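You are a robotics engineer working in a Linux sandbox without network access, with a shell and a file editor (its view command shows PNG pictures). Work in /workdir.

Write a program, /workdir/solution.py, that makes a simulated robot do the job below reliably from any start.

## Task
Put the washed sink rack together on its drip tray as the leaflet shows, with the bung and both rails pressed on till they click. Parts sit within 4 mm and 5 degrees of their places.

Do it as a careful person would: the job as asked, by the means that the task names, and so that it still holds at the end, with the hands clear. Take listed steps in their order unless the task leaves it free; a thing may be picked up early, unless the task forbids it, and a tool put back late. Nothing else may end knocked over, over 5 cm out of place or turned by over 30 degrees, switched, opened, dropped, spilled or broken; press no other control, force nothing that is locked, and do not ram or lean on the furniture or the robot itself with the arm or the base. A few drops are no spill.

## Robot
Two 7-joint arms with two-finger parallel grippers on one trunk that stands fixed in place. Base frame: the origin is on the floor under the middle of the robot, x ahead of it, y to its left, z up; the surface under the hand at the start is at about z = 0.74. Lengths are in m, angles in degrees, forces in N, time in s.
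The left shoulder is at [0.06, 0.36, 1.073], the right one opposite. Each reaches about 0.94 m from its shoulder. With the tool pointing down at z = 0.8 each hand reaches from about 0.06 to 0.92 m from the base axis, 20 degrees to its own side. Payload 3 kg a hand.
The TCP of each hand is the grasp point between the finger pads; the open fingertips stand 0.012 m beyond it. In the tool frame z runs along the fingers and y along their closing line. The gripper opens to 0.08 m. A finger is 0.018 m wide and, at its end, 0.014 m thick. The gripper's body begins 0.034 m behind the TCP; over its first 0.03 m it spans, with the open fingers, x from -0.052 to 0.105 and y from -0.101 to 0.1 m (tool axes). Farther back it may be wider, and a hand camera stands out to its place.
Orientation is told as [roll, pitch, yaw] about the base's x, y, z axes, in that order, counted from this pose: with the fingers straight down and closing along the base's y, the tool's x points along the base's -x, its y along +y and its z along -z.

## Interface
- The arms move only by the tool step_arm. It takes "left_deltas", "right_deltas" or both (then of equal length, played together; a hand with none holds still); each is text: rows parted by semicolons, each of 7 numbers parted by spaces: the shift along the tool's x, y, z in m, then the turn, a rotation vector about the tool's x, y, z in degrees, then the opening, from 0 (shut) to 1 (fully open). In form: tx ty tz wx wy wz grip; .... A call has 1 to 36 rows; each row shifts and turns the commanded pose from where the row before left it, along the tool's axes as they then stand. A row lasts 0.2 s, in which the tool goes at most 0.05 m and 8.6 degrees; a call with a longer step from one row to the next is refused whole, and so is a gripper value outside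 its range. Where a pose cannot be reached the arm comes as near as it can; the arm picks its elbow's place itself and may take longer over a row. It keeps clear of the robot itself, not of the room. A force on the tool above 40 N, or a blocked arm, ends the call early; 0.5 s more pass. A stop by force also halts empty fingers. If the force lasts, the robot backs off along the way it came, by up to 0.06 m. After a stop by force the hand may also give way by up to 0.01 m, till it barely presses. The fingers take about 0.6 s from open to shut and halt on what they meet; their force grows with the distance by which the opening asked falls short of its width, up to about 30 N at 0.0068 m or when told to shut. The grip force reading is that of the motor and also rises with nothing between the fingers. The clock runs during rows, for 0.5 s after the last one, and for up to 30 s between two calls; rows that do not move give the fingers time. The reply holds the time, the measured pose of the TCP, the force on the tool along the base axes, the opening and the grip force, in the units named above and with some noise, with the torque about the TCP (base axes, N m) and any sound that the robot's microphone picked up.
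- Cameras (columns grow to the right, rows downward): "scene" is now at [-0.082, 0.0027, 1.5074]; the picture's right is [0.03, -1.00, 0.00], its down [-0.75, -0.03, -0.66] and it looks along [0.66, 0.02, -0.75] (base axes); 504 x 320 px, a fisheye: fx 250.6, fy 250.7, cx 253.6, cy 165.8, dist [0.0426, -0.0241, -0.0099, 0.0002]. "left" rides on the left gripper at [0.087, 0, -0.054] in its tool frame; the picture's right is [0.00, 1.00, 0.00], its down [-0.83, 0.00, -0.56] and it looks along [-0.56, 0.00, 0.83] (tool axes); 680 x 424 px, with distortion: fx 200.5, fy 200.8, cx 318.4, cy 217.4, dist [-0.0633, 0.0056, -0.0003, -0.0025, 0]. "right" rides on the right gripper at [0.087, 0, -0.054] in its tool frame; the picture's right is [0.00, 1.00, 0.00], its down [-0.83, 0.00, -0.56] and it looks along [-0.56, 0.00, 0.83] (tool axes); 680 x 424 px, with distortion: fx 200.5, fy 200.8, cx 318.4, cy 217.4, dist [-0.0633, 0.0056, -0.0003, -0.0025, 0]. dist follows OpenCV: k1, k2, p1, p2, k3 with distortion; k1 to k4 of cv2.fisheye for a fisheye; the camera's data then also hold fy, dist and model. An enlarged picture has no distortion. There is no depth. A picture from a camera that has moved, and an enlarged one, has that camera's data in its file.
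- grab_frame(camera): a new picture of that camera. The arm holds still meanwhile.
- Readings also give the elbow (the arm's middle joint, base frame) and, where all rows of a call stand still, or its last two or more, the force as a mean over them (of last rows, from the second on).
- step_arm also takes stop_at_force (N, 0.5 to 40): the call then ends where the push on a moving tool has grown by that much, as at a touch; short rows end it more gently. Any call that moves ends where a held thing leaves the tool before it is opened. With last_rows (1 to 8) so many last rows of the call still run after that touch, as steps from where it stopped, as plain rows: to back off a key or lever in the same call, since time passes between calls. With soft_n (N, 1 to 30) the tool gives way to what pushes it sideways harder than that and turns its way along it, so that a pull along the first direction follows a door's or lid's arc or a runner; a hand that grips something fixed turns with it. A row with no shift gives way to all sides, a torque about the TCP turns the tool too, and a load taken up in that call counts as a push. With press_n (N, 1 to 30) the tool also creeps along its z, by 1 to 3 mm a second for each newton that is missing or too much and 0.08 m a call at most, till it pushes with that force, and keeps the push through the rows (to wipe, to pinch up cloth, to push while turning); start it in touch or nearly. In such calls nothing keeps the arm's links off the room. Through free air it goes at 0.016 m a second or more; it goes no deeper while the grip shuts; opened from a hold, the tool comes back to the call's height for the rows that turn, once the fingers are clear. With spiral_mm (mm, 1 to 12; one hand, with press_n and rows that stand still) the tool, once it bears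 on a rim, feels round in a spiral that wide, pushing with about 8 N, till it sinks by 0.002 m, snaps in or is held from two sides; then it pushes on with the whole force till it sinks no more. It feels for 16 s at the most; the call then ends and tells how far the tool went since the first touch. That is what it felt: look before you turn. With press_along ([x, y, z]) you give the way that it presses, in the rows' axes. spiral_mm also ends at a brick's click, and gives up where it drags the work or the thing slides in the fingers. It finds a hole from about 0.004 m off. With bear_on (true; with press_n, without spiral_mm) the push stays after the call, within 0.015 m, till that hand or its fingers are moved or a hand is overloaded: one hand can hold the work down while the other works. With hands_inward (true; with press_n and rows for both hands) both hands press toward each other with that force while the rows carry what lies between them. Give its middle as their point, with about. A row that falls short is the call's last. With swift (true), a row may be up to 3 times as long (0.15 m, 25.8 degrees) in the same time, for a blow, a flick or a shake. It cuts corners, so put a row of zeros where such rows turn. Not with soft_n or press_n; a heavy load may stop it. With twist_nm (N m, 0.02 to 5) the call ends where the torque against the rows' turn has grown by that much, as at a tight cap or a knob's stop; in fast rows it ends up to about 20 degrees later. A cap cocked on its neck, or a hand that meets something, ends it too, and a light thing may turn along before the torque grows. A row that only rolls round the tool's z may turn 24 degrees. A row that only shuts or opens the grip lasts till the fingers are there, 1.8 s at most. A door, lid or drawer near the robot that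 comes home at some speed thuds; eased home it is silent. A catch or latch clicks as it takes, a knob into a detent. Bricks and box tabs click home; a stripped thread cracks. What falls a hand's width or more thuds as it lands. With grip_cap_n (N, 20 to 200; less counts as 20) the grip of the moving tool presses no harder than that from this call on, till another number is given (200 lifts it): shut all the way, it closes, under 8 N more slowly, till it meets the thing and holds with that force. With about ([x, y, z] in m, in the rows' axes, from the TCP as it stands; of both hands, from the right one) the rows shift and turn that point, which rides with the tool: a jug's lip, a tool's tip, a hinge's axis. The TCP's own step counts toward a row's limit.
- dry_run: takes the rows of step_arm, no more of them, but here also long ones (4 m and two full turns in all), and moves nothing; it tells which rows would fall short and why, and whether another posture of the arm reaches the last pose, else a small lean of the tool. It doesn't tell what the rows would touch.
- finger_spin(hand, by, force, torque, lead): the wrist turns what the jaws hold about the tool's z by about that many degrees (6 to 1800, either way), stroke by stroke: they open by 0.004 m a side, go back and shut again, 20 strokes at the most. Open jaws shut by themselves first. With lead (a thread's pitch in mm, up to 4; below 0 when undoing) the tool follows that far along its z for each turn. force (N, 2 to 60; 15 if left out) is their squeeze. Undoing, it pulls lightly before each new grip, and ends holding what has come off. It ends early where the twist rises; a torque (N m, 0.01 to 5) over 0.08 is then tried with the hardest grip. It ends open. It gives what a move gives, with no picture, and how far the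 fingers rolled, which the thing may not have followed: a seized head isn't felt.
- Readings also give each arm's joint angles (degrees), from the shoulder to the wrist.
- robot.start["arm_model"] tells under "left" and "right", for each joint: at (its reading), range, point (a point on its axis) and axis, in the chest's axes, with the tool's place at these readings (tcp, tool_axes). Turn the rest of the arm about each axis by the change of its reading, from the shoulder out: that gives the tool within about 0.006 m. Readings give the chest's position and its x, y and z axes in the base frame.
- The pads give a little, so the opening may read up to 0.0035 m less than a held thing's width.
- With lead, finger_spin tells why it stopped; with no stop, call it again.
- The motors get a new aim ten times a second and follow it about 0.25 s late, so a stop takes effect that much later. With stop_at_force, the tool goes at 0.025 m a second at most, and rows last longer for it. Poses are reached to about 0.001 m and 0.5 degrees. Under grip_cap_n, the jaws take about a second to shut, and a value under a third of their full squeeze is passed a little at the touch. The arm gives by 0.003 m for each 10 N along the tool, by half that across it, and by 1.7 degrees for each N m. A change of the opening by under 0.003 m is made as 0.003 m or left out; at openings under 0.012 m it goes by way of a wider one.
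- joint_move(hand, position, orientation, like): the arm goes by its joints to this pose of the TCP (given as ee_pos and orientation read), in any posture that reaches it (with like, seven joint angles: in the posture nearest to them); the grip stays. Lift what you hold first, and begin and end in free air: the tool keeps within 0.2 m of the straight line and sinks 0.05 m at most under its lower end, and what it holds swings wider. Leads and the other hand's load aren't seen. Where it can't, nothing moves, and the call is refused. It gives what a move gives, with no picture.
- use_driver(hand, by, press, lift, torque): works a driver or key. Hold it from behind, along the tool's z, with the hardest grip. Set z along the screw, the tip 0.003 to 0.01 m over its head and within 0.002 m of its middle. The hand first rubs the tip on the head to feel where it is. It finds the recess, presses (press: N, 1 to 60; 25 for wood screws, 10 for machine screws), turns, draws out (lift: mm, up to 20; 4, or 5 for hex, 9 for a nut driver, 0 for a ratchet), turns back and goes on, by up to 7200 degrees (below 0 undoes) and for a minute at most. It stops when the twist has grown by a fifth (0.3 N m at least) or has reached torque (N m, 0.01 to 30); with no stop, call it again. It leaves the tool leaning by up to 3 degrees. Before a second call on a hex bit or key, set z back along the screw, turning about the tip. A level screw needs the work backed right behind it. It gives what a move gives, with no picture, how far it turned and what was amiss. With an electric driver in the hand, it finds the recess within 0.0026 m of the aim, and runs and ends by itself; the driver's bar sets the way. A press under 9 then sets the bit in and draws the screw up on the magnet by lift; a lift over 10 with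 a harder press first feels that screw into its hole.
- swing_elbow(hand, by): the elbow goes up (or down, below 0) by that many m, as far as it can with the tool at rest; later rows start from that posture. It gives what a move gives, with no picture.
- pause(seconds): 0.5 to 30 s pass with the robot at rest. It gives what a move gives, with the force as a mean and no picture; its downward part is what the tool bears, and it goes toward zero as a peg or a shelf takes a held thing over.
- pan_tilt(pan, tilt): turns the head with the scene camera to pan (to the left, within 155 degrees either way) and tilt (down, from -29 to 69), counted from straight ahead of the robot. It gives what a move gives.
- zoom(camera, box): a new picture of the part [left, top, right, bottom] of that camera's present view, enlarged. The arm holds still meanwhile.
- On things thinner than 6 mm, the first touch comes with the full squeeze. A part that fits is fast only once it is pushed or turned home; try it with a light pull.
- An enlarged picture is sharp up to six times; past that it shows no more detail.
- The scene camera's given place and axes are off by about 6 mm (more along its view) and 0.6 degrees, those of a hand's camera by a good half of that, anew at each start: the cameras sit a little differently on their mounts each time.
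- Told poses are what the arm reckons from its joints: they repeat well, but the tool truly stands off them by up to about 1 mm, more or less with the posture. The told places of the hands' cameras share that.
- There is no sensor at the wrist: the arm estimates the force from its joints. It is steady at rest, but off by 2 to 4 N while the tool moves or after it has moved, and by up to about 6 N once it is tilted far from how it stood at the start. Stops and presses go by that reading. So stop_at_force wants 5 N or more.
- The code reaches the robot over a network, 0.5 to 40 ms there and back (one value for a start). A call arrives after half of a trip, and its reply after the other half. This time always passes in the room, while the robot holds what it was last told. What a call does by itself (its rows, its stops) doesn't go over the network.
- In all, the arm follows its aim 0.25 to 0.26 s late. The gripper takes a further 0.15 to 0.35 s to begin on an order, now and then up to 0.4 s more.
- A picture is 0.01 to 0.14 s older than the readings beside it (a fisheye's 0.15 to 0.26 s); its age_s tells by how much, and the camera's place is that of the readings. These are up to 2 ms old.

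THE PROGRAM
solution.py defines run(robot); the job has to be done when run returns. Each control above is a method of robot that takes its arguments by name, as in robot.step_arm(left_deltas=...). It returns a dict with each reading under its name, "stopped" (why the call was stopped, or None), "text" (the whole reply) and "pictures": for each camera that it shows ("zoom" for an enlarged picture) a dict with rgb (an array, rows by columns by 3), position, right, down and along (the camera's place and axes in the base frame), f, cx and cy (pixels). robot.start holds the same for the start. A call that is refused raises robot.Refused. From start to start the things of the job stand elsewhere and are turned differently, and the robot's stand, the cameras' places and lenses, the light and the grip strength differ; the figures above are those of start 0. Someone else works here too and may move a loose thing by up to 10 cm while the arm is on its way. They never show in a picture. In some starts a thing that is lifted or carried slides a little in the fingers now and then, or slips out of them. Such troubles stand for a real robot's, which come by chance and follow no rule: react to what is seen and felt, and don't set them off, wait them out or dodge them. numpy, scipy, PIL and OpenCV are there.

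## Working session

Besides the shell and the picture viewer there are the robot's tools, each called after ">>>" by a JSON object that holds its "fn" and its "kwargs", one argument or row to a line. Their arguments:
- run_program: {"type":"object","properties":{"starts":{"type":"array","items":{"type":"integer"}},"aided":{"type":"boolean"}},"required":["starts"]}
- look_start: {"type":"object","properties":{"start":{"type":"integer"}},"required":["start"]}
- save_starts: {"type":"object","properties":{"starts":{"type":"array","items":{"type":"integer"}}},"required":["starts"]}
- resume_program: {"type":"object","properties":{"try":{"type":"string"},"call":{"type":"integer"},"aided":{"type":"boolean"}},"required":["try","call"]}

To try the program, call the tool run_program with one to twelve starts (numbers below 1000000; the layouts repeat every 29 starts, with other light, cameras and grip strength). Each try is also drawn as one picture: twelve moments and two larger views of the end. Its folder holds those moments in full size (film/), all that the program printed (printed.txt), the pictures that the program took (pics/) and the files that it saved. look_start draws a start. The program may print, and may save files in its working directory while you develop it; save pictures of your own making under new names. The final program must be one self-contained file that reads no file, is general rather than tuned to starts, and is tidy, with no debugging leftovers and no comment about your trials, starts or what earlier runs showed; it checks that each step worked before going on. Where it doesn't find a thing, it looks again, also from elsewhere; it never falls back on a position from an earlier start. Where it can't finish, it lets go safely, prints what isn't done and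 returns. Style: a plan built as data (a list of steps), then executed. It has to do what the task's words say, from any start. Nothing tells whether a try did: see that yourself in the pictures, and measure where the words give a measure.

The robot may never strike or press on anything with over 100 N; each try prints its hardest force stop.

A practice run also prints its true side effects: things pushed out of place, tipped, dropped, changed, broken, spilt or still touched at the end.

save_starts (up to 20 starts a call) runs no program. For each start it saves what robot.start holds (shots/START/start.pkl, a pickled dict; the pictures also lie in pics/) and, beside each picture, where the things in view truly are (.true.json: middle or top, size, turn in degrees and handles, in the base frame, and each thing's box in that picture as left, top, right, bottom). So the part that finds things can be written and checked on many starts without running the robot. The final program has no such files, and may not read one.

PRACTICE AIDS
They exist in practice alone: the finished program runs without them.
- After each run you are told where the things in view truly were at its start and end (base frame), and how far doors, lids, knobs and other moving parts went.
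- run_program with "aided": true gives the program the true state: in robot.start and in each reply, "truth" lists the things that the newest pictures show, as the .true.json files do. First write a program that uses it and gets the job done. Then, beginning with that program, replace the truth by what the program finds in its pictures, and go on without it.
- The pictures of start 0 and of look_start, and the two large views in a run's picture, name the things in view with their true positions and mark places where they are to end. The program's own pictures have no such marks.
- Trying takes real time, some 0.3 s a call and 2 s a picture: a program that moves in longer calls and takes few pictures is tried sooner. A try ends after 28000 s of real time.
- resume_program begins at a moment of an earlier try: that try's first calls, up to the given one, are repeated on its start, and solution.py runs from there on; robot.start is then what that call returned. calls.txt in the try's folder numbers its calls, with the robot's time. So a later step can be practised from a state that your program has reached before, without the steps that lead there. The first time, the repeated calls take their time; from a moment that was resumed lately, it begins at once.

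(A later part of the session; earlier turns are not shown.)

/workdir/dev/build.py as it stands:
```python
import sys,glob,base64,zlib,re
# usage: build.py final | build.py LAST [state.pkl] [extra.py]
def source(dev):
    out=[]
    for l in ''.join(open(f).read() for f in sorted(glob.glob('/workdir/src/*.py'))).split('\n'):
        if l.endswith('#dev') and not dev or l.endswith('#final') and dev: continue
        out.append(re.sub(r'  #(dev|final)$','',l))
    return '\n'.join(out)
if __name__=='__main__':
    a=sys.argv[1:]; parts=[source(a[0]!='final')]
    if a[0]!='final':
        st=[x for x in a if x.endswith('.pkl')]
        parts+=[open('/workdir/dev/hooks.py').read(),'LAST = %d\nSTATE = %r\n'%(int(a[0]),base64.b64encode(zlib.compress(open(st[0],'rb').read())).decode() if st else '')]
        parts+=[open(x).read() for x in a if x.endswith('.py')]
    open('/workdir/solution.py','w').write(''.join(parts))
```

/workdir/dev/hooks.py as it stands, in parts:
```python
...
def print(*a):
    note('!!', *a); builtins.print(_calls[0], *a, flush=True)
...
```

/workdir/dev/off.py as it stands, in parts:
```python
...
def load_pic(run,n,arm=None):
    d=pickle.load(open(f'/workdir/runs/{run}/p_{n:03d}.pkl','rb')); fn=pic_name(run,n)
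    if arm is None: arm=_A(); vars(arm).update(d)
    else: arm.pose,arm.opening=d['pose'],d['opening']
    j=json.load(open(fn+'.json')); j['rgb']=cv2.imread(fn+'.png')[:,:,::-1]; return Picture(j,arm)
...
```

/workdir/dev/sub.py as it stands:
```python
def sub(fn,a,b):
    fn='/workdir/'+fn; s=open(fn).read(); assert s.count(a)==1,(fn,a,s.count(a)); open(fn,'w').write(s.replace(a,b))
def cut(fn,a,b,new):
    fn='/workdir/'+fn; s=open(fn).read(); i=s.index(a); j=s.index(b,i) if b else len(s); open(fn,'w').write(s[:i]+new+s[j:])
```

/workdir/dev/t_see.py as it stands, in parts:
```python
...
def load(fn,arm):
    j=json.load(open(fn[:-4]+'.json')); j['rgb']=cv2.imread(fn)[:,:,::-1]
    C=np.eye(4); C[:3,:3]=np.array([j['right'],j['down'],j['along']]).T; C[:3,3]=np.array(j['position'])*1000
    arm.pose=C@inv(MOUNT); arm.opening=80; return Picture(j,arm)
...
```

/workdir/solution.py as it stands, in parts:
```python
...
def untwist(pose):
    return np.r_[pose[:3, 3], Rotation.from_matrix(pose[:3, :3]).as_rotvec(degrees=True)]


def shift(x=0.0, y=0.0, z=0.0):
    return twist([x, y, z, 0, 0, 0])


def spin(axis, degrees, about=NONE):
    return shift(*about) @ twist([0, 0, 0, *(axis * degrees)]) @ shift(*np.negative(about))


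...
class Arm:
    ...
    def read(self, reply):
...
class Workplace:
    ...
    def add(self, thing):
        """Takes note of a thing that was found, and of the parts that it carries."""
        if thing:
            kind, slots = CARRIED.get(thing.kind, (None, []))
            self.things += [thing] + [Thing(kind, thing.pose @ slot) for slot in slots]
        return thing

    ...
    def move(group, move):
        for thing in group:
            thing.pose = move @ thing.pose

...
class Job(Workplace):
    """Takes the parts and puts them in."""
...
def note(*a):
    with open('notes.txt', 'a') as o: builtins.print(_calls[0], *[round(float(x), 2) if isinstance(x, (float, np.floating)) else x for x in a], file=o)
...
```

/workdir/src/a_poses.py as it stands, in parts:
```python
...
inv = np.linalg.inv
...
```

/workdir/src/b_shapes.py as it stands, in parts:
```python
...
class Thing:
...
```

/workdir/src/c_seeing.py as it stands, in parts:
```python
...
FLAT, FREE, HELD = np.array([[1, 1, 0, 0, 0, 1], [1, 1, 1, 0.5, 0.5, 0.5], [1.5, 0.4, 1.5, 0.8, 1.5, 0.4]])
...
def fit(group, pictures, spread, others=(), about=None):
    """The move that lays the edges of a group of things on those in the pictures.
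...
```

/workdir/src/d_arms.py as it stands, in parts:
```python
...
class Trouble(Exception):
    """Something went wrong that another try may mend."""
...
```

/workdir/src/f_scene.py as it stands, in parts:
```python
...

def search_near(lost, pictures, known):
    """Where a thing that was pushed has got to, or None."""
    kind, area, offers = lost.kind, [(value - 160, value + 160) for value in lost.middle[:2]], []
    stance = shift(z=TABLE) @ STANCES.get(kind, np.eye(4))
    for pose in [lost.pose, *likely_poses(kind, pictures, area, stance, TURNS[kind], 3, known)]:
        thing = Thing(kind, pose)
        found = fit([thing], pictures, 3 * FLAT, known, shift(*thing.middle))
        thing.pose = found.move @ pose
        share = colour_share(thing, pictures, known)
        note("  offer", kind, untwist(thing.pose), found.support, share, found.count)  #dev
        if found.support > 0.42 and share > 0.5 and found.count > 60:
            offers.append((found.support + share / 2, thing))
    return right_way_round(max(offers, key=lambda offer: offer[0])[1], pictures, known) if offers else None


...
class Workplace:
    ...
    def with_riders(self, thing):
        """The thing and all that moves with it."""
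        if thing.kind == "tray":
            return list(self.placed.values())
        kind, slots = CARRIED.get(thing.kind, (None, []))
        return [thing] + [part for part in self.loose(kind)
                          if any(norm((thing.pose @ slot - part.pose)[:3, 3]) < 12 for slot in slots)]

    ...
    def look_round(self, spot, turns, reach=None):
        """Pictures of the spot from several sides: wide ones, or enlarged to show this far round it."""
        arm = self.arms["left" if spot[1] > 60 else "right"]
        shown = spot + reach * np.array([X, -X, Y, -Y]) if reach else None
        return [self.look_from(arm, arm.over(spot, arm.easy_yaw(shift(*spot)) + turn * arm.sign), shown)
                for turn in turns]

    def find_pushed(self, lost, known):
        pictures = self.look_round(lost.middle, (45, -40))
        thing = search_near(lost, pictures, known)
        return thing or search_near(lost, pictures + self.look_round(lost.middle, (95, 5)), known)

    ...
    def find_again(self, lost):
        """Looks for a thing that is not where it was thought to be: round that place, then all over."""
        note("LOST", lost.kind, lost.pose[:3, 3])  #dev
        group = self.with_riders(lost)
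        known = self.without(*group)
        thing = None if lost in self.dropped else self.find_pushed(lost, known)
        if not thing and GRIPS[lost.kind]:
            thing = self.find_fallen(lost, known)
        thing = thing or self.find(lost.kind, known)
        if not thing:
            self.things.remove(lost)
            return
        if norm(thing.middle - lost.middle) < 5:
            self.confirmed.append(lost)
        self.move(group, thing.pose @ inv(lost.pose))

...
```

>>> {"fn": "run_program", "kwargs": {
  "starts": [7009,7016,7005],
  "aided": true
}}

```text
start 7009: the program ran to its end; ended at 419 s after 216 calls; force stops 0; side effects: none; picture: runs/076_start7009/film.png
truly, at the start (base frame, m): rack end middle [0.783, -0.139, 0.77], turned -92.0 degrees; rack end middle [0.844, -0.186, 0.77], turned 87.0 degrees; rack rod middle [0.691, 0.443, 0.759], turned -165.0 degrees; rack rod middle [0.722, 0.451, 0.759], turned -165.0 degrees; rack rod middle [0.753, 0.46, 0.759], turned -165.0 degrees; rack rod middle [0.784, 0.468, 0.759], turned -165.0 degrees; rack rod middle [0.814, 0.476, 0.759], turned -165.0 degrees; rack rod middle [0.845, 0.485, 0.759], turned -165.0 degrees; rack rod middle [0.876, 0.493, 0.759], turned -165.0 degrees; plate hoop middle [0.944, -0.251, 0.778], turned -75.0 degrees; plate hoop middle [0.954, -0.29, 0.778], turned -75.0 degrees; chopstick holder middle [0.811, -0.255, 0.785], turned -115.0 degrees; cross divider middle [0.674, -0.371, 0.792], turned -119.0 degrees; drain bung middle [0.735, -0.246, 0.752], turned -75.0 degrees; clamp rail middle [0.591, 0.236, 0.747], turned 3.0 degrees; clamp rail middle [0.56, -0.002, 0.747], turned 0.0 degrees
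truly, at the end (base frame, m): rack end middle [0.774, 0.02, 0.774], turned -91.0 degrees; rack end middle [0.776, 0.25, 0.774], turned 90.0 degrees; rack rod middle [0.691, 0.443, 0.759], turned -165.0 degrees; rack rod middle [0.722, 0.451, 0.759], turned -165.0 degrees; rack rod middle [0.753, 0.46, 0.759], turned -165.0 degrees; rack rod middle [0.784, 0.468, 0.759], turned -165.0 degrees; rack rod middle [0.814, 0.476, 0.759], turned -165.0 degrees; rack rod middle [0.845, 0.485, 0.759], turned -165.0 degrees; rack rod middle [0.876, 0.493, 0.759], turned -165.0 degrees; plate hoop middle [0.944, -0.251, 0.778], turned -75.0 degrees; plate hoop middle [0.954, -0.29, 0.778], turned -75.0 degrees; chopstick holder middle [0.619, -0.219, 0.785], turned -115.0 degrees; cross divider middle [0.674, -0.371, 0.792], turned -119.0 degrees; drain bung middle [0.714, -0.036, 0.76], turned -65.0 degrees; clamp rail middle [0.591, 0.236, 0.747], turned 3.0 degrees; clamp rail middle [0.56, -0.002, 0.747], turned 0.0 degrees
216 real 370 placed 3

start 7016: the program ran to its end; ended at 364 s after 184 calls; force stops 0; side effects: none; picture: runs/076_start7016/film.png
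truly, at the start (base frame, m): rack end middle [0.784, -0.124, 0.77], turned -83.0 degrees; rack end middle [0.805, -0.192, 0.77], turned 85.0 degrees; rack rod middle [0.619, 0.504, 0.759], turned 157.0 degrees; rack rod middle [0.649, 0.491, 0.759], turned 157.0 degrees; rack rod middle [0.678, 0.479, 0.759], turned 157.0 degrees; rack rod middle [0.707, 0.466, 0.759], turned 157.0 degrees; rack rod middle [0.737, 0.453, 0.759], turned 157.0 degrees; rack rod middle [0.766, 0.441, 0.759], turned 157.0 degrees; rack rod middle [0.796, 0.428, 0.759], turned 157.0 degrees; plate hoop middle [0.937, -0.264, 0.778], turned -84.0 degrees; plate hoop middle [0.942, -0.304, 0.778], turned -84.0 degrees; chopstick holder middle [0.758, -0.262, 0.785], turned -100.0 degrees; cross divider middle [0.571, -0.239, 0.792], turned -73.0 degrees; drain bung middle [0.61, -0.181, 0.752], turned -89.0 degrees; clamp rail middle [0.624, 0.199, 0.747], turned -1.0 degrees; clamp rail middle [0.579, -0.004, 0.747], turned 1.0 degrees
truly, at the end (base frame, m): rack end middle [0.778, 0.021, 0.774], turned -90.0 degrees; rack end middle [0.777, 0.251, 0.774], turned 90.0 degrees; rack rod middle [0.619, 0.504, 0.759], turned 157.0 degrees; rack rod middle [0.649, 0.491, 0.759], turned 157.0 degrees; rack rod middle [0.678, 0.479, 0.759], turned 157.0 degrees; rack rod middle [0.707, 0.466, 0.759], turned 157.0 degrees; rack rod middle [0.737, 0.453, 0.759], turned 157.0 degrees; rack rod middle [0.766, 0.441, 0.759], turned 157.0 degrees; rack rod middle [0.796, 0.428, 0.759], turned 157.0 degrees; plate hoop middle [0.937, -0.264, 0.778], turned -84.0 degrees; plate hoop middle [0.942, -0.304, 0.778], turned -84.0 degrees; chopstick holder middle [0.619, -0.4, 0.785], turned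 -100.0 degrees; cross divider middle [0.571, -0.239, 0.792], turned -73.0 degrees; drain bung middle [0.718, -0.036, 0.759], turned -19.0 degrees; clamp rail middle [0.624, 0.199, 0.747], turned -1.0 degrees; clamp rail middle [0.579, -0.004, 0.747], turned 1.0 degrees
184 real 320 placed 3

start 7005: the program ran to its end; ended at 288 s after 144 calls; force stops 0; side effects: none; picture: runs/076_start7005/film.png
truly, at the start (base frame, m): rack end middle [0.769, -0.109, 0.77], turned -88.0 degrees; rack end middle [0.859, -0.193, 0.77], turned 89.0 degrees; rack rod middle [0.672, 0.427, 0.759], turned 178.0 degrees; rack rod middle [0.704, 0.426, 0.759], turned 178.0 degrees; rack rod middle [0.736, 0.425, 0.759], turned 178.0 degrees; rack rod middle [0.768, 0.424, 0.759], turned 178.0 degrees; rack rod middle [0.8, 0.423, 0.759], turned 178.0 degrees; rack rod middle [0.832, 0.422, 0.759], turned 178.0 degrees; rack rod middle [0.864, 0.42, 0.759], turned 178.0 degrees; plate hoop middle [0.873, -0.285, 0.778], turned -89.0 degrees; plate hoop middle [0.873, -0.325, 0.778], turned -89.0 degrees; chopstick holder middle [0.608, -0.248, 0.785], turned -70.0 degrees; cross divider middle [0.708, -0.355, 0.792], turned -110.0 degrees; drain bung middle [0.701, -0.19, 0.752], turned -88.0 degrees; clamp rail middle [0.571, 0.218, 0.747], turned -12.0 degrees; clamp rail middle [0.583, -0.033, 0.747], turned 14.0 degrees
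truly, at the end (base frame, m): rack end middle [0.775, 0.02, 0.774], turned -90.0 degrees; rack end middle [0.775, 0.25, 0.774], turned 90.0 degrees; rack rod middle [0.672, 0.427, 0.759], turned 178.0 degrees; rack rod middle [0.704, 0.426, 0.759], turned 178.0 degrees; rack rod middle [0.736, 0.425, 0.759], turned 178.0 degrees; rack rod middle [0.768, 0.424, 0.759], turned 178.0 degrees; rack rod middle [0.8, 0.423, 0.759], turned 178.0 degrees; rack rod middle [0.832, 0.422, 0.759], turned 178.0 degrees; rack rod middle [0.864, 0.42, 0.759], turned 178.0 degrees; plate hoop middle [0.873, -0.285, 0.778], turned -89.0 degrees; plate hoop middle [0.873, -0.325, 0.778], turned -89.0 degrees; chopstick holder middle [0.608, -0.248, 0.785], turned -70.0 degrees; cross divider middle [0.708, -0.355, 0.792], turned -110.0 degrees; drain bung middle [0.715, -0.037, 0.76], turned 12.0 degrees; clamp rail middle [0.571, 0.218, 0.747], turned -12.0 degrees; clamp rail middle [0.583, -0.033, 0.747], turned 14.0 degrees
144 real 259 placed 3
```

```bash
cd /workdir && for d in runs/076_*; do echo $d; grep -E "lifted|STOPPED|LOST|fallen|pinned|drag|make room| take |==|!!|STAY|rise|down" $d/notes.txt | grep -v "before take" | sed 's/np.float64//g' | cut -c1-150 | tail -n +5; done
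```

```text
runs/076_start7005
44 take end right 1.1 [-12.2   0.   36.1] [ 2.2  0.3 -8.   0. ] [ 0.  0. -8.  0.]
52 STAY on purpose
55 rise 20
57 lifted end 18.63 0.91 192 [((0.54), 175), ((0.43), 171), ((0.49), 188), ((0.91), 192), ((0.91), 193)]
58 down [ 0.4  0.4 19.7] [ 0.6  0.5 -0.8]
59 down [ 0.6  1.1 19.6] [-0.5  0.1 -0.1]
62 take end right 1.1 [-12.2   0.   36.1] [ 2.2  0.3 -8.   0. ] [ 0.  0. -8.  0.]
72 lifted end -0.95 0.94 156 [((0.94), 156), ((0.94), 159), ((0.47), 167), ((0.39), 194), ((0.37), 197)]
79 down [0.6 0.3 0.1] [-2.  -0.2  1.7]
83 == left end
83 take end right 3.2 [26.  0. 42.] [ -0.6  -0.2 -16.    0. ] [  0.1   0.  -16.    0. ]
91 STAY on purpose
94 rise 16.0
96 lifted end 15.5 0.87 199 [((0.52), 157), ((0.53), 176), ((0.87), 199), ((0.88), 199), ((0.87), 199)]
97 down [ 0.4 -0.5 16.4] [ 2.5  1.  -1.6]
98 down [ 0.3 -0.3 16.4] [ 2.2  0.6 -0.3]
101 take end right 3.2 [26.  0. 42.] [ -0.6  -0.2 -16.    0. ] [  0.1   0.  -16.    0. ]
112 lifted end -0.82 0.91 154 [((0.91), 154), ((0.71), 147), ((0.53), 194), ((0.42), 199), ((0.33), 213)]
118 down [0.6 0.  0.3] [-0.7 -0.4  0.7]
121 take end left 0.1 [-0.  0. 36.] [ 0.1  0.  -0.   0. ] [ 0.1  0.  -0.   0. ]
133 lifted end -0.25 0.93 114 [((0.93), 114), ((0.88), 121), ((0.4), 125), ((0.48), 125), ((0.46), 131)]
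140 down [-0.2 -0.6  0.4] [-0.5  0.3  3.2]
144 !! real 259 placed 3
runs/076_start7009
44 take end right 3.3 [-52.   0.  36.] [-1.7 -0.  -0.   0. ] [ 0.1  0.  -0.   0. ]
52 STAY on purpose
55 rise 20
57 lifted end 19.4 0.84 195 [((0.4), 128), ((0.38), 157), ((0.34), 172), ((0.84), 195), ((0.85), 199)]
58 down [ 0.6 -0.5 20.5] [-1.1 -2.7  0. ]
59 down [ 0.9 -0.1 20.5] [-0.9 -2.8 -0.1]
62 take end right 3.2 [-52.   0.  36.] [-1.7 -0.  -0.   0. ] [ 0.1  0.  -0.   0. ]
73 lifted end -1.03 0.86 147 [((0.86), 147), ((0.81), 148), ((0.32), 161), ((0.26), 179), ((0.29), 214)]
80 down [ 0.3 -0.3  0.3] [ 2.3 -1.4  3.4]
84 == left end
84 make room holder 13.9 2.12 0.03
84 take holder right 0.0 [-0.  0. 77.] [-25.1   0.   -0.    0. ] [-25.1   0.   -0.    0. ]
93 STAY on purpose
96 rise 20
98 lifted holder 18.85 0.65 202 [((0.42), 198), ((0.41), 195), ((0.5), 195), ((0.65), 202), ((0.68), 202)]
99 down [ 0.5  0.3 20.2] [-0.1 -0.4  0.2]
100 down [ 0.5  0.4 20.2] [-0.7 -1.   0.9]
103 make room holder 13.57 2.12 0.03
103 take holder right 0.0 [-0.  0. 77.] [-25.1   0.   -0.    0. ] [-25.1   0.   -0.    0. ]
113 lifted holder -1.12 0.78 219 [((0.78), 219), ((0.78), 219), ((0.36), 205), ((0.32), 207), ((0.3), 213)]
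119 down [0.3 0.9 1.3] [-0.6 -2.3  1.6]
122 take end right 2.1 [11.3  0.  36.2] [177.3  -0.8 -16.    0. ] [179.8  -0.1 -16.    0. ]
131 STAY on purpose
134 rise 20
136 lifted end 18.33 0.83 147 [((0.27), 141), ((0.39), 141), ((0.54), 145), ((0.83), 147), ((0.86), 147)]
137 down [-0.1  0.6 19.9] [ 1.6 -1.7 -0.8]
138 down [ 0.5  1.  20.2] [ 2.1 -1.1  0.2]
141 take end right 2.1 [11.3  0.  36.2] [177.3  -0.8 -16.    0. ] [179.8  -0.1 -16.    0. ]
151 lifted end 18.97 0.68 146 [((0.35), 139), ((0.33), 140), ((0.47), 139), ((0.68), 146), ((0.76), 146)]
152 down [-0.1  0.2 20.7] [ 0.2 -2.9  0.7]
153 down [ 0.7  0.6 21. ] [ 1.4 -2.5 -0.1]
156 take end right 2.1 [11.3  0.  36.2] [177.3  -0.8 -16.    0. ] [179.8  -0.1 -16.    0. ]
166 lifted end 18.39 0.83 147 [((0.18), 140), ((0.41), 140), ((0.56), 146), ((0.83), 147), ((0.87), 147)]
167 down [ 0.9  1.1 20. ] [ 0.2 -3.   0.8]
168 down [ 0.6  1.1 19.9] [-0.9 -3.2  0.5]
171 take end right 2.1 [11.3  0.  36.2] [175.7  -1.2 -16.    0. ] [179.8  -0.1 -16.    0. ]
182 lifted end -0.89 0.9 137 [((0.9), 137), ((0.79), 144), ((0.67), 144), ((0.3), 141), ((0.23), 147)]
189 down [ 0.9  0.1 -0.3] [-0.6  0.   4.6]
192 take end left 0.1 [-0.  0. 36.] [-0.2  0.  -0.   0. ] [-0.2  0.  -0.   0. ]
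205 lifted end -0.68 0.95 108 [((0.95), 108), ((0.86), 108), ((0.4), 120), ((0.35), 125), ((0.38), 133)]
212 down [0.7 0.4 0.5] [0.8 1.3 4.9]
216 !! real 370 placed 3
runs/076_start7016
45 take end right 2.1 [ 0.8  0.  36.1] [ 7.3  1.  -7.9  0. ] [ 0.2  0.  -8.   0. ]
53 STAY on purpose
56 rise 20
58 lifted end 18.78 0.95 135 [((0.54), 82), ((0.4), 117), ((0.48), 123), ((0.95), 135), ((0.97), 135)]
59 down [ 0.6  0.  19.7] [-1.8 -0.2  0.5]
60 down [ 0.8  0.2 19.7] [-2.  -0.1 -2.3]
63 take end right 1.8 [ 0.8  0.  36.1] [ 7.3  1.  -7.9  0. ] [ 0.2  0.  -8.   0. ]
73 lifted end -0.3 0.97 97 [((0.97), 97), ((0.92), 97), ((0.37), 113), ((0.44), 131), ((0.44), 137)]
80 down [-0.7  0.   0. ] [-0.6  0.6  1.5]
84 == left end
84 make room holder 7.11 2.29 0.02
84 take holder right 0.0 [-0.  0. 77.] [-10.3  -0.   -0.    0. ] [-10.3  -0.   -0.    0. ]
92 STAY on purpose
95 rise 20
97 lifted holder 18.37 0.68 207 [((0.38), 193), ((0.39), 195), ((0.51), 207), ((0.68), 207), ((0.69), 207)]
98 down [ 0.5 -0.1 19.3] [-1.6  0.  -1.7]
99 down [ 0.7  0.2 19.3] [-1.   0.4 -0.6]
102 make room holder 7.05 2.29 0.02
102 take holder right 0.0 [-0.  0. 77.] [-10.2  -0.   -0.    0. ] [-10.2  -0.   -0.    0. ]
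112 lifted holder -0.71 0.79 223 [((0.79), 223), ((0.79), 223), ((0.32), 209), ((0.29), 213), ((0.28), 215)]
118 down [0.6 0.4 0.9] [-3.3  0.1  4. ]
121 take end right 2.3 [11.3  0.  36.2] [175.   -1.4 -15.9   0. ] [180.3   0.1 -16.    0. ]
130 STAY on purpose
133 rise 20
135 lifted end 19.08 0.83 149 [((0.33), 134), ((0.37), 140), ((0.51), 146), ((0.83), 149), ((0.89), 148)]
136 down [ 0.9 -0.5 20.4] [-1.2  1.1 -0.7]
137 down [ 0.9  0.  20.4] [-0.9  1.  -0.9]
140 take end right 2.3 [11.3  0.  36.2] [174.9  -1.4 -15.9   0. ] [180.3   0.1 -16.    0. ]
150 lifted end -0.26 0.93 135 [((0.93), 135), ((0.85), 133), ((0.74), 132), ((0.38), 146), ((0.32), 154)]
156 down [ 0.3  0.3 -0.1] [-0.8  1.5 -1.2]
159 take end left 0.1 [-0.  0. 36.] [ 0.3  0.  -0.   0. ] [ 0.3  0.  -0.   0. ]
172 lifted end -0.18 0.95 104 [((0.95), 104), ((0.87), 102), ((0.4), 111), ((0.44), 116), ((0.47), 122)]
179 down [ 1.  -0.1  7.7] [-1.4  0.5 -0.9]
180 down [ 0.7  0.2 -0. ] [-0.2  1.   3.3]
184 !! real 320 placed 3
```

```bash
cd /workdir && cat /tmp/d.py; for d in runs/06[3-8]*; do echo $d $(grep -h " drag " $d/notes.txt | awk '{print $3}' | tr '\n' ' '); done; tail -3 runs/066_start128/solution.py; cat dev/x_limit.py
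```

```text
DROPS, SALT, TILT = {'bung','left end','rod 1','rod 4','rod 7','right rail','left hoop','holder'}, 23, {}
MAX_REAL = 2100
runs/063_start228
runs/064_start276
runs/065_start265
runs/066_start122 rail rail rail
runs/066_start123 bung bung
runs/066_start128
runs/066_start131 rod rod
runs/066_start133
runs/066_start141
runs/067_start131
runs/068_start131
MAX_REAL = 700
DROPS, SALT, TILT = {'bung','left end','rod 1','rod 4','rod 7','right rail','left hoop','holder'}, 23, {}
MAX_REAL = 2100

_limit_follow = Arm.follow
_t_begin = []
def _limited(arm, poses, **k):
    _t_begin.append(time.time())
    if _t_begin[-1] - _t_begin[0] > MAX_REAL: raise RuntimeError('test limit')
    return _limit_follow(arm, poses, **k)
Arm.follow = _limited
MAX_REAL = 600
```

```bash
cd /workdir && cat > /tmp/d.py <<'E'
DROPS, SALT, TILT = {'bung','left end','rod 1','right rail'}, 23, {}
MAX_REAL = 1500
_ff = Job.find_fallen
_bent = set()
def _ff_bent(job, lost, known):
    if lost.kind in ('end', 'rail') and lost.kind not in _bent:
        _bent.add(lost.kind); tray = job.placed['tray']; note('BENT from', untwist(tray.pose))
        job.move(list(job.placed.values()), shift(-8, -45) @ spin(Z, -8, tray.middle))
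    r = _ff(job, lost, known); note('BENT now', untwist(job.placed['tray'].pose))
    return r
Job.find_fallen = _ff_bent
E
python3 dev/build.py 12 dev/x_droptest.py dev/x_limit.py /tmp/d.py && python3 -c "import ast; ast.parse(open('solution.py').read())"
```

```text
(no output)
```

>>> {"fn": "run_program", "kwargs": {
  "starts": [122,123,131,7017],
  "aided": true
}}

```text
start 122: the program ran to its end; ended at 1018 s after 447 calls; force stops 0; side effects: none; picture: runs/077_start122/film.png
truly, at the start (base frame, m): rack end middle [0.746, -0.122, 0.77], turned -95.0 degrees; rack end middle [0.814, -0.193, 0.77], turned 93.0 degrees; rack rod middle [0.714, 0.443, 0.759], turned 175.0 degrees; rack rod middle [0.746, 0.441, 0.759], turned 175.0 degrees; rack rod middle [0.778, 0.438, 0.759], turned 175.0 degrees; rack rod middle [0.81, 0.435, 0.759], turned 175.0 degrees; rack rod middle [0.842, 0.432, 0.759], turned 175.0 degrees; rack rod middle [0.874, 0.429, 0.759], turned 175.0 degrees; rack rod middle [0.905, 0.426, 0.759], turned 175.0 degrees; plate hoop middle [0.859, -0.292, 0.778], turned -114.0 degrees; plate hoop middle [0.843, -0.329, 0.778], turned -114.0 degrees; chopstick holder middle [0.696, -0.262, 0.785], turned -100.0 degrees; cross divider middle [0.624, -0.352, 0.792], turned -109.0 degrees; drain bung middle [0.605, -0.185, 0.752], turned -95.0 degrees; clamp rail middle [0.586, 0.258, 0.747], turned -13.0 degrees; clamp rail middle [0.579, 0.037, 0.747], turned 1.0 degrees
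truly, at the end (base frame, m): rack end middle [0.779, 0.02, 0.774], turned -90.0 degrees; rack end middle [0.778, 0.25, 0.774], turned 91.0 degrees; rack rod middle [0.856, 0.135, 0.788], turned 0.0 degrees; rack rod middle [0.831, 0.135, 0.788], turned 0.0 degrees; rack rod middle [0.805, 0.135, 0.788], turned 0.0 degrees; rack rod middle [0.779, 0.134, 0.788], turned 0.0 degrees; rack rod middle [0.753, 0.134, 0.788], turned 0.0 degrees; rack rod middle [0.726, 0.134, 0.788], turned 0.0 degrees; rack rod middle [0.7, 0.134, 0.788], turned 0.0 degrees; plate hoop middle [0.859, -0.292, 0.778], turned -114.0 degrees; plate hoop middle [0.843, -0.329, 0.778], turned -114.0 degrees; chopstick holder middle [0.649, -0.49, 0.785], turned -100.0 degrees; cross divider middle [0.624, -0.352, 0.792], turned -109.0 degrees; drain bung middle [0.72, -0.038, 0.759], turned -158.0 degrees; clamp rail middle [0.779, 0.02, 0.801], turned 91.0 degrees; clamp rail middle [0.778, 0.25, 0.801], turned 91.0 degrees
35 bung: let fall on purpose
139 left end: let fall on purpose
213 rod 1: let fall on purpose
405 right rail: let fall on purpose
447 real 919 placed 12

start 123: the program ran to its end; ended at 1117 s after 483 calls; force stops 0; side effects: none; picture: runs/077_start123/film.png
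truly, at the start (base frame, m): rack end middle [0.751, -0.122, 0.77], turned -95.0 degrees; rack end middle [0.793, -0.185, 0.77], turned 96.0 degrees; rack rod middle [0.693, 0.48, 0.759], turned 179.0 degrees; rack rod middle [0.725, 0.479, 0.759], turned 179.0 degrees; rack rod middle [0.757, 0.479, 0.759], turned 179.0 degrees; rack rod middle [0.789, 0.478, 0.759], turned 179.0 degrees; rack rod middle [0.821, 0.477, 0.759], turned 179.0 degrees; rack rod middle [0.853, 0.477, 0.759], turned 179.0 degrees; rack rod middle [0.885, 0.476, 0.759], turned 179.0 degrees; plate hoop middle [0.86, -0.298, 0.778], turned -103.0 degrees; plate hoop middle [0.851, -0.337, 0.778], turned -103.0 degrees; chopstick holder middle [0.729, -0.259, 0.785], turned -87.0 degrees; cross divider middle [0.608, -0.303, 0.792], turned -108.0 degrees; drain bung middle [0.647, -0.229, 0.752], turned -69.0 degrees; clamp rail middle [0.587, 0.231, 0.747], turned 16.0 degrees; clamp rail middle [0.581, -0.019, 0.747], turned -15.0 degrees
truly, at the end (base frame, m): rack end middle [0.776, 0.02, 0.774], turned -90.0 degrees; rack end middle [0.777, 0.25, 0.774], turned 90.0 degrees; rack rod middle [0.855, 0.135, 0.788], turned 180.0 degrees; rack rod middle [0.828, 0.135, 0.788], turned 0.0 degrees; rack rod middle [0.802, 0.135, 0.788], turned 0.0 degrees; rack rod middle [0.776, 0.135, 0.788], turned 0.0 degrees; rack rod middle [0.75, 0.136, 0.788], turned 0.0 degrees; rack rod middle [0.724, 0.136, 0.788], turned 0.0 degrees; rack rod middle [0.698, 0.135, 0.788], turned 0.0 degrees; plate hoop middle [0.86, -0.298, 0.778], turned -103.0 degrees; plate hoop middle [0.851, -0.337, 0.778], turned -103.0 degrees; chopstick holder middle [0.729, -0.259, 0.785], turned -87.0 degrees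; cross divider middle [0.591, -0.459, 0.793], turned -108.0 degrees; drain bung middle [0.716, -0.036, 0.76], turned 52.0 degrees; clamp rail middle [0.616, 0.161, 0.747], turned 16.0 degrees; clamp rail middle [0.777, 0.25, 0.801], turned 90.0 degrees
35 bung: let fall on purpose
135 left end: let fall on purpose
209 rod 1: let fall on purpose
412 right rail: let fall on purpose
483 ~~^^
  File "solution.py", line 2315, in _free_dump
    _free(job); _dump(job, len([n for n in job.placed if n != 'tray']))
                ~~~~~^^^^^^^^^^^^^^^^^^^^^^^^^^^^^^^^^^^^^^^^^^^^^^^^^^
  File "solution.py", line 2256, in _dump
    st = dict(i=i, calls=_calls[0], things=[(t.kind, t.pose) for t in job.things], placed={n: job.things.index(t) for n, t in job.placed.items()},
                                                                                              ~~~~~~~~~~~~~~~~^^^
ValueError: Thing(kind='tray', pose=array([[  1. ,   0.1,  -0. , 767.1],
       [ -0.1,   1. ,   0. ,  55.6],
       [  0. ,  -0. ,   1. , 740. ],
       [  0. ,   0. ,   0. ,   1. ]])) is not in list

483 real 1026 placed 11

start 131: the program ran to its end; ended at 1025 s after 459 calls; force stops 0; side effects: none; picture: runs/077_start131/film.png
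truly, at the start (base frame, m): rack end middle [0.78, -0.136, 0.77], turned -89.0 degrees; rack end middle [0.827, -0.183, 0.77], turned 90.0 degrees; rack rod middle [0.702, 0.488, 0.759], turned 160.0 degrees; rack rod middle [0.732, 0.477, 0.759], turned 160.0 degrees; rack rod middle [0.762, 0.466, 0.759], turned 160.0 degrees; rack rod middle [0.792, 0.456, 0.759], turned 160.0 degrees; rack rod middle [0.822, 0.445, 0.759], turned 160.0 degrees; rack rod middle [0.853, 0.434, 0.759], turned 160.0 degrees; rack rod middle [0.883, 0.423, 0.759], turned 160.0 degrees; plate hoop middle [0.881, -0.295, 0.778], turned -83.0 degrees; plate hoop middle [0.886, -0.335, 0.778], turned -83.0 degrees; chopstick holder middle [0.661, -0.238, 0.785], turned -82.0 degrees; cross divider middle [0.705, -0.323, 0.792], turned -93.0 degrees; drain bung middle [0.569, -0.186, 0.752], turned -83.0 degrees; clamp rail middle [0.571, 0.222, 0.747], turned 10.0 degrees; clamp rail middle [0.597, -0.018, 0.747], turned 22.0 degrees
truly, at the end (base frame, m): rack end middle [0.776, 0.018, 0.774], turned -90.0 degrees; rack end middle [0.776, 0.248, 0.774], turned 90.0 degrees; rack rod middle [0.855, 0.132, 0.788], turned -180.0 degrees; rack rod middle [0.829, 0.133, 0.788], turned 0.0 degrees; rack rod middle [0.803, 0.132, 0.788], turned 0.0 degrees; rack rod middle [0.777, 0.132, 0.788], turned 0.0 degrees; rack rod middle [0.751, 0.133, 0.788], turned 0.0 degrees; rack rod middle [0.724, 0.132, 0.788], turned 0.0 degrees; rack rod middle [0.698, 0.133, 0.788], turned 0.0 degrees; plate hoop middle [0.881, -0.295, 0.778], turned -83.0 degrees; plate hoop middle [0.886, -0.335, 0.778], turned -83.0 degrees; chopstick holder middle [0.661, -0.238, 0.785], turned -82.0 degrees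; cross divider middle [0.705, -0.323, 0.792], turned -93.0 degrees; drain bung middle [0.717, -0.04, 0.76], turned -22.0 degrees; clamp rail middle [0.776, 0.248, 0.801], turned 90.0 degrees; clamp rail middle [0.776, 0.018, 0.801], turned 90.0 degrees
35 bung: let fall on purpose
105 left end: let fall on purpose
193 rod 1: let fall on purpose
392 right rail: let fall on purpose
422 right rail: the left arm was stopped: stopped in row 7 (left hand): the held thing left the tool; the commanded pose is now the measured one
459 real 928 placed 12

start 7017: the program ran to its end; ended at 1004 s after 457 calls; force stops 0; side effects: none; picture: runs/077_start7017/film.png
truly, at the start (base frame, m): rack end middle [0.808, -0.122, 0.77], turned -99.0 degrees; rack end middle [0.819, -0.183, 0.77], turned 89.0 degrees; rack rod middle [0.679, 0.415, 0.759], turned -171.0 degrees; rack rod middle [0.71, 0.42, 0.759], turned -171.0 degrees; rack rod middle [0.742, 0.425, 0.759], turned -171.0 degrees; rack rod middle [0.773, 0.429, 0.759], turned -171.0 degrees; rack rod middle [0.805, 0.434, 0.759], turned -171.0 degrees; rack rod middle [0.837, 0.439, 0.759], turned -171.0 degrees; rack rod middle [0.868, 0.444, 0.759], turned -171.0 degrees; plate hoop middle [0.917, -0.246, 0.778], turned -91.0 degrees; plate hoop middle [0.916, -0.286, 0.778], turned -91.0 degrees; chopstick holder middle [0.748, -0.252, 0.785], turned -116.0 degrees; cross divider middle [0.753, -0.342, 0.792], turned -123.0 degrees; drain bung middle [0.623, -0.138, 0.752], turned -85.0 degrees; clamp rail middle [0.565, 0.237, 0.747], turned 9.0 degrees; clamp rail middle [0.6, 0.01, 0.747], turned -14.0 degrees
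truly, at the end (base frame, m): rack end middle [0.779, 0.018, 0.774], turned -89.0 degrees; rack end middle [0.776, 0.248, 0.774], turned 90.0 degrees; rack rod middle [0.855, 0.134, 0.788], turned 1.0 degrees; rack rod middle [0.83, 0.134, 0.788], turned 1.0 degrees; rack rod middle [0.804, 0.133, 0.788], turned 1.0 degrees; rack rod middle [0.778, 0.132, 0.788], turned 1.0 degrees; rack rod middle [0.752, 0.132, 0.788], turned 1.0 degrees; rack rod middle [0.726, 0.132, 0.788], turned -179.0 degrees; rack rod middle [0.7, 0.132, 0.788], turned 1.0 degrees; plate hoop middle [0.917, -0.246, 0.778], turned -91.0 degrees; plate hoop middle [0.916, -0.286, 0.778], turned -91.0 degrees; chopstick holder middle [0.649, -0.459, 0.785], turned -116.0 degrees; cross divider middle [0.753, -0.342, 0.792], turned -123.0 degrees; drain bung middle [0.719, -0.04, 0.76], turned -2.0 degrees; clamp rail middle [0.776, 0.248, 0.801], turned 90.0 degrees; clamp rail middle [0.779, 0.018, 0.801], turned -89.0 degrees
35 bung: let fall on purpose
132 left end: let fall on purpose
196 rod 1: let fall on purpose
323 rod 6: the left arm was stopped: stopped in row 14 (left hand): the held thing left the tool; the commanded pose is now the measured one
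411 right rail: let fall on purpose
457 real 925 placed 12
```

```bash
cd /workdir && for d in runs/077_*; do echo $d; grep -E "STOPPED|LOST|drag|!!|BENT|offer tray" $d/notes.txt | sed 's/np.float64//g' | cut -c1-130; done
```

```text
runs/077_start122
35 !! bung: let fall on purpose
37 LOST bung [ 647.3 -127.8  740. ]
49 BENT now [774.6  99.7 740.3   0.    0.   -0.1]
139 !! left end: let fall on purpose
141 LOST end [ 813.8 -193.5  740. ]
141 BENT from [776.7 100.1 740.3   0.    0.    0.2]
148 LOST tray [768.7  55.1 740. ]
152   offer tray [770.6  57.4 740.    0.    0.   -3. ] 0.1 0.71 1919
152   offer tray [776.9 100.2 740.    0.   -0.    0.1] 0.62 0.82 1951
152   offer tray [776.9 100.2 740.    0.   -0.    0.1] 0.62 0.82 1951
152   offer tray [776.9 100.2 740.    0.   -0.    0.1] 0.62 0.82 1951
158 BENT now [776.9 100.2 740.    0.   -0.    0.1]
213 !! rod 1: let fall on purpose
215 LOST rod [714.3 444.7 759. ]
227 BENT now [777.9 102.4 740.2   0.    0.    0.3]
405 !! right rail: let fall on purpose
407 LOST rail [730.2  63.5 740. ]
407 BENT from [777.7 102.5 740.8   0.    0.    0.1]
413 LOST tray [769.7  57.5 740. ]
419   offer tray [773.1  57.5 740.    0.    0.   -4.3] 0.1 0.54 1915
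419   offer tray [777.3 100.1 740.    0.   -0.    0.1] 0.42 0.61 1944
419   offer tray [777.3 100.1 740.    0.   -0.    0.1] 0.42 0.61 1944
419   offer tray [ 777.3  100.2  740.     0.     0.  -179.9] 0.29 0.58 1967
427 BENT now [777.3 100.1 740.    0.   -0.    0.1]
447 !! real 919 placed 12
runs/077_start123
35 !! bung: let fall on purpose
37 LOST bung [ 647.2 -229.3  740. ]
49 BENT now [774.9  98.4 740.5   0.   -0.   -0. ]
135 !! left end: let fall on purpose
137 LOST end [784.3 -71.8 740. ]
137 BENT from [775.2  99.7 740.3   0.   -0.   -0.1]
143 LOST tray [767.2  54.7 740. ]
148   offer tray [769.4  54.9 740.    0.   -0.   -3.7] 0.09 0.68 1754
148   offer tray [775.7  99.8 740.   -0.   -0.   -0.1] 0.61 0.79 1801
148   offer tray [775.7  99.8 740.   -0.   -0.   -0.1] 0.61 0.79 1801
148   offer tray [775.7  99.8 740.   -0.   -0.   -0.1] 0.61 0.79 1801
154 BENT now [775.7  99.8 740.   -0.   -0.   -0.1]
209 !! rod 1: let fall on purpose
211 LOST rod [750.3 349.8 759. ]
223 BENT now [776.1 100.4 740.2  -0.    0.   -0.1]
412 !! right rail: let fall on purpose
414 LOST rail [631.3 172.4 740. ]
414 BENT from [775.1 100.6 740.9  -0.   -0.   -0.3]
420 LOST tray [767.1  55.6 740. ]
428   offer tray [767.8  57.3 740.   -0.   -0.   -2.8] 0.11 0.67 1914
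428   offer tray [775.6  99.9 740.   -0.   -0.   -0.1] 0.42 0.71 1980
428   offer tray [775.6  99.9 740.   -0.   -0.   -0.1] 0.42 0.71 1980
428   offer tray [775.6 109.5 740.   -0.    0.  179.9] 0.25 0.71 1977
432   offer tray [769.5  57.5 740.   -0.   -0.   -3.2] 0.12 0.67 3908
432   offer tray [775.5  99.9 740.   -0.   -0.   -0.1] 0.41 0.7 4005
432   offer tray [775.5  99.9 740.   -0.   -0.   -0.1] 0.41 0.7 4005
432   offer tray [775.5 100.  740.   -0.    0.  179.9] 0.3 0.71 4004
483 BENT now [767.1  55.6 740.   -0.   -0.   -8.3]
483 !! ~~^^
483 !! real 1026 placed 11
runs/077_start131
35 !! bung: let fall on purpose
37 LOST bung [ 634.5 -119.7  740. ]
49 BENT now [774.3  99.8 740.   -0.    0.    0. ]
105 !! left end: let fall on purpose
107 LOST end [ 808.  -131.4  740. ]
107 BENT from [774.1  98.1 740.8   0.   -0.    0.2]
114 LOST tray [766.1  53.1 740. ]
118   offer tray [766.3  54.1 740.    0.   -0.   -7.4] 0.09 0.68 1876
118   offer tray [774.1  98.  740.    0.    0.    0.1] 0.62 0.84 1938
118   offer tray [774.1  98.  740.    0.    0.    0.1] 0.62 0.84 1938
118   offer tray [774.1  98.  740.    0.    0.    0.1] 0.62 0.84 1938
124 BENT now [774.1  98.  740.    0.    0.    0.1]
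193 !! rod 1: let fall on purpose
195 LOST rod [754.2 353.7 759. ]
207 BENT now [774.7  99.2 739.8   0.    0.    0.1]
392 !! right rail: let fall on purpose
394 LOST rail [634.5  -7.7 740. ]
394 BENT from [775.   99.3 740.5  -0.    0.   -0.1]
402 LOST tray [767.   54.3 740. ]
406   offer tray [769.9  57.1 740.   -0.    0.   -3.7] 0.1 0.67 1918
406   offer tray [774.8  98.2 740.    0.   -0.    0. ] 0.43 0.69 1917
406   offer tray [774.8  98.2 740.    0.   -0.    0. ] 0.43 0.69 1917
406   offer tray [ 774.8  107.9  740.     0.    -0.  -180. ] 0.24 0.79 1930
412 BENT now [774.8  98.2 740.    0.   -0.    0. ]
422 STOPPED stopped in row 7 (left hand): the held thing left the tool; the commanded pose is now the measured one
422 !! right rail: the left arm was stopped: stopped in row 7 (left hand): the held thing left the tool; the commanded pose is now
424 LOST rail [633.8 -12.  753. ]
437 BENT now [774.7  98.2 740.4   0.   -0.    0.1]
459 !! real 928 placed 12
runs/077_start7017
35 !! bung: let fall on purpose
37 LOST bung [ 648.  -110.8  740. ]
49 BENT now [775.7  99.2 740.5  -0.   -0.    0. ]
51 LOST rail [600.9   9.1 740. ]
130 STOPPED stopped in row 7 (right hand): the held thing left the tool; the commanded pose is now the measured one
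132 !! left end: let fall on purpose
134 LOST end [ 819.2 -183.7  740. ]
134 BENT from [776.4  98.1 740.6   0.   -0.    0.2]
141 LOST tray [768.4  53.1 740. ]
145   offer tray [769.5  52.8 740.    0.   -0.   -7.3] 0.09 0.61 1908
145   offer tray [776.4  97.9 740.    0.   -0.    0.2] 0.61 0.8 1857
145   offer tray [776.4  97.9 740.    0.   -0.    0.2] 0.61 0.8 1857
145   offer tray [ 776.4   98.1  740.     0.     0.  -179.7] 0.38 0.76 1908
151 BENT now [776.4  97.9 740.    0.   -0.    0.2]
196 !! rod 1: let fall on purpose
198 LOST rod [678.5 415.8 759. ]
210 BENT now [775.9  98.7 739.8  -0.   -0.    0.3]
323 STOPPED stopped in row 14 (left hand): the held thing left the tool; the commanded pose is now the measured one
323 !! rod 6: the left arm was stopped: stopped in row 14 (left hand): the held thing left the tool; the commanded pose is now the
325 LOST rod [757.5 259.  759. ]
337 BENT now [775.5  98.9 740.1  -0.   -0.    0.4]
411 !! right rail: let fall on purpose
413 LOST rail [595.8 -85.8 740. ]
413 BENT from [775.7  98.8 740.5  -0.   -0.    0.2]
423 LOST tray [767.7  53.8 740. ]
427   offer tray [770.2  55.  740.   -0.   -0.   -2.4] 0.11 0.59 1896
427   offer tray [776.4  98.  740.    0.   -0.    0.3] 0.43 0.7 1855
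427   offer tray [776.4  98.  740.    0.   -0.    0.3] 0.42 0.7 1855
427   offer tray [ 776.3  107.6  740.     0.    -0.  -179.7] 0.23 0.68 1908
433 BENT now [776.4  98.  740.    0.   -0.    0.3]
457 !! real 925 placed 12
```

```bash
cd /workdir && sed -n '/^def colour_share/,/^def poses_by/p' src/c_seeing.py | head -14; python3 - <<'E'
exec(open('/workdir/dev/sub.py').read())
sub('src/f_scene.py','''def search_near(lost, pictures, known):
    """Where a thing that was pushed has got to, or None."""''','''def search_near(lost, riders, pictures, known):
    """Where a thing that was pushed, along with what it carries, has got to, or None."""''')
sub('src/f_scene.py','''        thing = Thing(kind, pose)
        found = fit([thing], pictures, 3 * FLAT, known, shift(*thing.middle))
        thing.pose = found.move @ pose
        share''','''        thing, hiding = Thing(kind, pose), [Thing(rider.kind, pose @ inv(lost.pose) @ rider.pose) for rider in riders]
        found = fit([thing], pictures, 3 * FLAT, known + hiding, shift(*thing.middle))
        thing.pose = found.move @ pose
        share''')
sub('src/f_scene.py','''        pictures = self.look_round(lost.middle, (45, -40))
        thing = search_near(lost, pictures, known)
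        return thing or search_near(lost, pictures + self.look_round(lost.middle, (95, 5)), known)''','''        pictures, riders = self.look_round(lost.middle, (45, -40)), self.with_riders(lost)[1:]
        thing = search_near(lost, riders, pictures, known)
        return thing or search_near(lost, riders, pictures + self.look_round(lost.middle, (95, 5)), known)''')
sub('src/f_scene.py','''        if not thing:
            self.things.remove(lost)
            return
''','''        if not thing:
            if lost.kind == "tray":
                raise Trouble("the tray is not to be seen")
            self.things.remove(lost)
            return
''')
E
cat > /tmp/t1.py <<'E'
exec(open('/workdir/dev/off.py').read())
for run,lo,hi in (('077_start123',420,428),('077_start122',413,419),('077_start7017',423,427),('077_start131',114,118)):
    ns=[n for n in sorted(int(f[-7:-4]) for f in glob.glob(f'runs/{run}/p_*.pkl')) if lo<n<=hi]
    pics=[load_pic(run,n) for n in ns]
    sts=sorted((int(f.split('call')[1][:-4]),f) for f in glob.glob(f'runs/{run}/state_*.pkl'))
    st=pickle.load(open([f for c,f in sts if c<lo][-1],'rb'))
    things=[Thing(k,p) for k,p in st['things']]; group=[things[i] for i in st['placed'].values()]; tray=group[0]
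    print(run,ns,untwist(tray.pose))
    mv=shift(-8,-45)@spin(Z,-8,tray.middle)
    for t in group: t.pose=mv@t.pose
    r=search_near(tray,group[1:],pics,[t for t in things if t not in group]); print(r and untwist(r.pose))
E
time python3 /tmp/t1.py 2>&1 | cut -c1-150
```

```text
def colour_share(thing, pictures, others=()):
    """How much of the thing's place shows its colour, where nothing else is in the way."""
    shares = []
    for picture in pictures:
        points = moved(thing.pose, thing.shape.probes)
        seen = picture.inside(picture.pixels(points)) & ~picture.behind_hand(points)
        for other in others:
            if other is not thing:
                seen &= ~behind_boxes(points, picture.camera[:3, 3], other.shape.boxes, other.pose, 0)
        shares.extend(picture.lookup(picture.tint(thing.shape.colour), picture.pixels(points[seen]), 0))
    return np.mean(shares) if len(shares) else 0.0


def poses_by_colour(shape, pictures, area, stance, turns, known):
077_start123 [426, 428] [775.07 100.56 740.93  -0.    -0.    -0.3 ]
  offer tray [769.14  57.36 740.93  -0.    -0.    -3.9 ] 0.10056082347366885 0.6885772 961
  offer tray [775.59  99.89 740.    -0.    -0.    -0.12] 0.6591448795376018 0.7077406 1104
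  offer tray [775.58  99.91 740.    -0.    -0.    -0.11] 0.6391662252888669 0.7077406 1124
  offer tray [775.53 100.25 740.    -0.     0.   179.93] 0.4310176439720353 0.73145396 826
  flips tray [  67. -164.]
[775.59  99.89 740.    -0.    -0.    -0.12]
077_start122 [417, 419] [777.72 102.51 740.8    0.     0.     0.14]
  offer tray [777.25  60.07 740.8    0.     0.     0.08] 0.2769271255035283 0.5088621 1002
  offer tray [777.28 100.07 740.     0.    -0.     0.1 ] 0.6649633522414466 0.5800379 1119
  offer tray [777.27 100.08 740.     0.    -0.     0.11] 0.675051642800822 0.5800379 997
  offer tray [ 777.29  100.22  740.      0.      0.   -179.87] 0.43331631874278026 0.56805694 842
  flips tray [  75. -189.]
[777.27 100.08 740.     0.    -0.     0.11]
077_start7017 [425, 427] [775.65  98.77 740.49  -0.    -0.     0.24]
  offer tray [776.57  53.25 740.49  -0.    -0.     0.24] 0.30012254631360813 0.6248393 1017
  offer tray [776.42  97.96 740.     0.    -0.     0.25] 0.6583556386015268 0.7030754 1093
  offer tray [776.41  97.97 740.     0.    -0.     0.25] 0.6360214381347428 0.7028612 1103
  offer tray [ 776.33  106.67  740.      0.     -0.   -179.74] 0.3757524529657332 0.68972063 791
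  flips tray [  95. -172.]
[776.42  97.96 740.     0.    -0.     0.25]
077_start131 [116, 118] [774.15  98.12 740.78   0.    -0.     0.18]
  offer tray [774.12  57.64 740.78   0.     0.     0.1 ] 0.2929526783447494 0.69556344 1625
  offer tray [774.14  98.   740.     0.     0.     0.12] 0.7439053122729092 0.84279525 1596
  offer tray [774.14  98.01 740.     0.     0.     0.12] 0.7405940009312366 0.84279525 1586
  offer tray [774.15  98.02 740.     0.     0.     0.11] 0.7244838513642078 0.8427933 1615
  flips tray [441. -34.]
[774.14  98.   740.     0.     0.     0.12]
real	0m10.134s
user	0m10.020s
sys	0m0.279s
```

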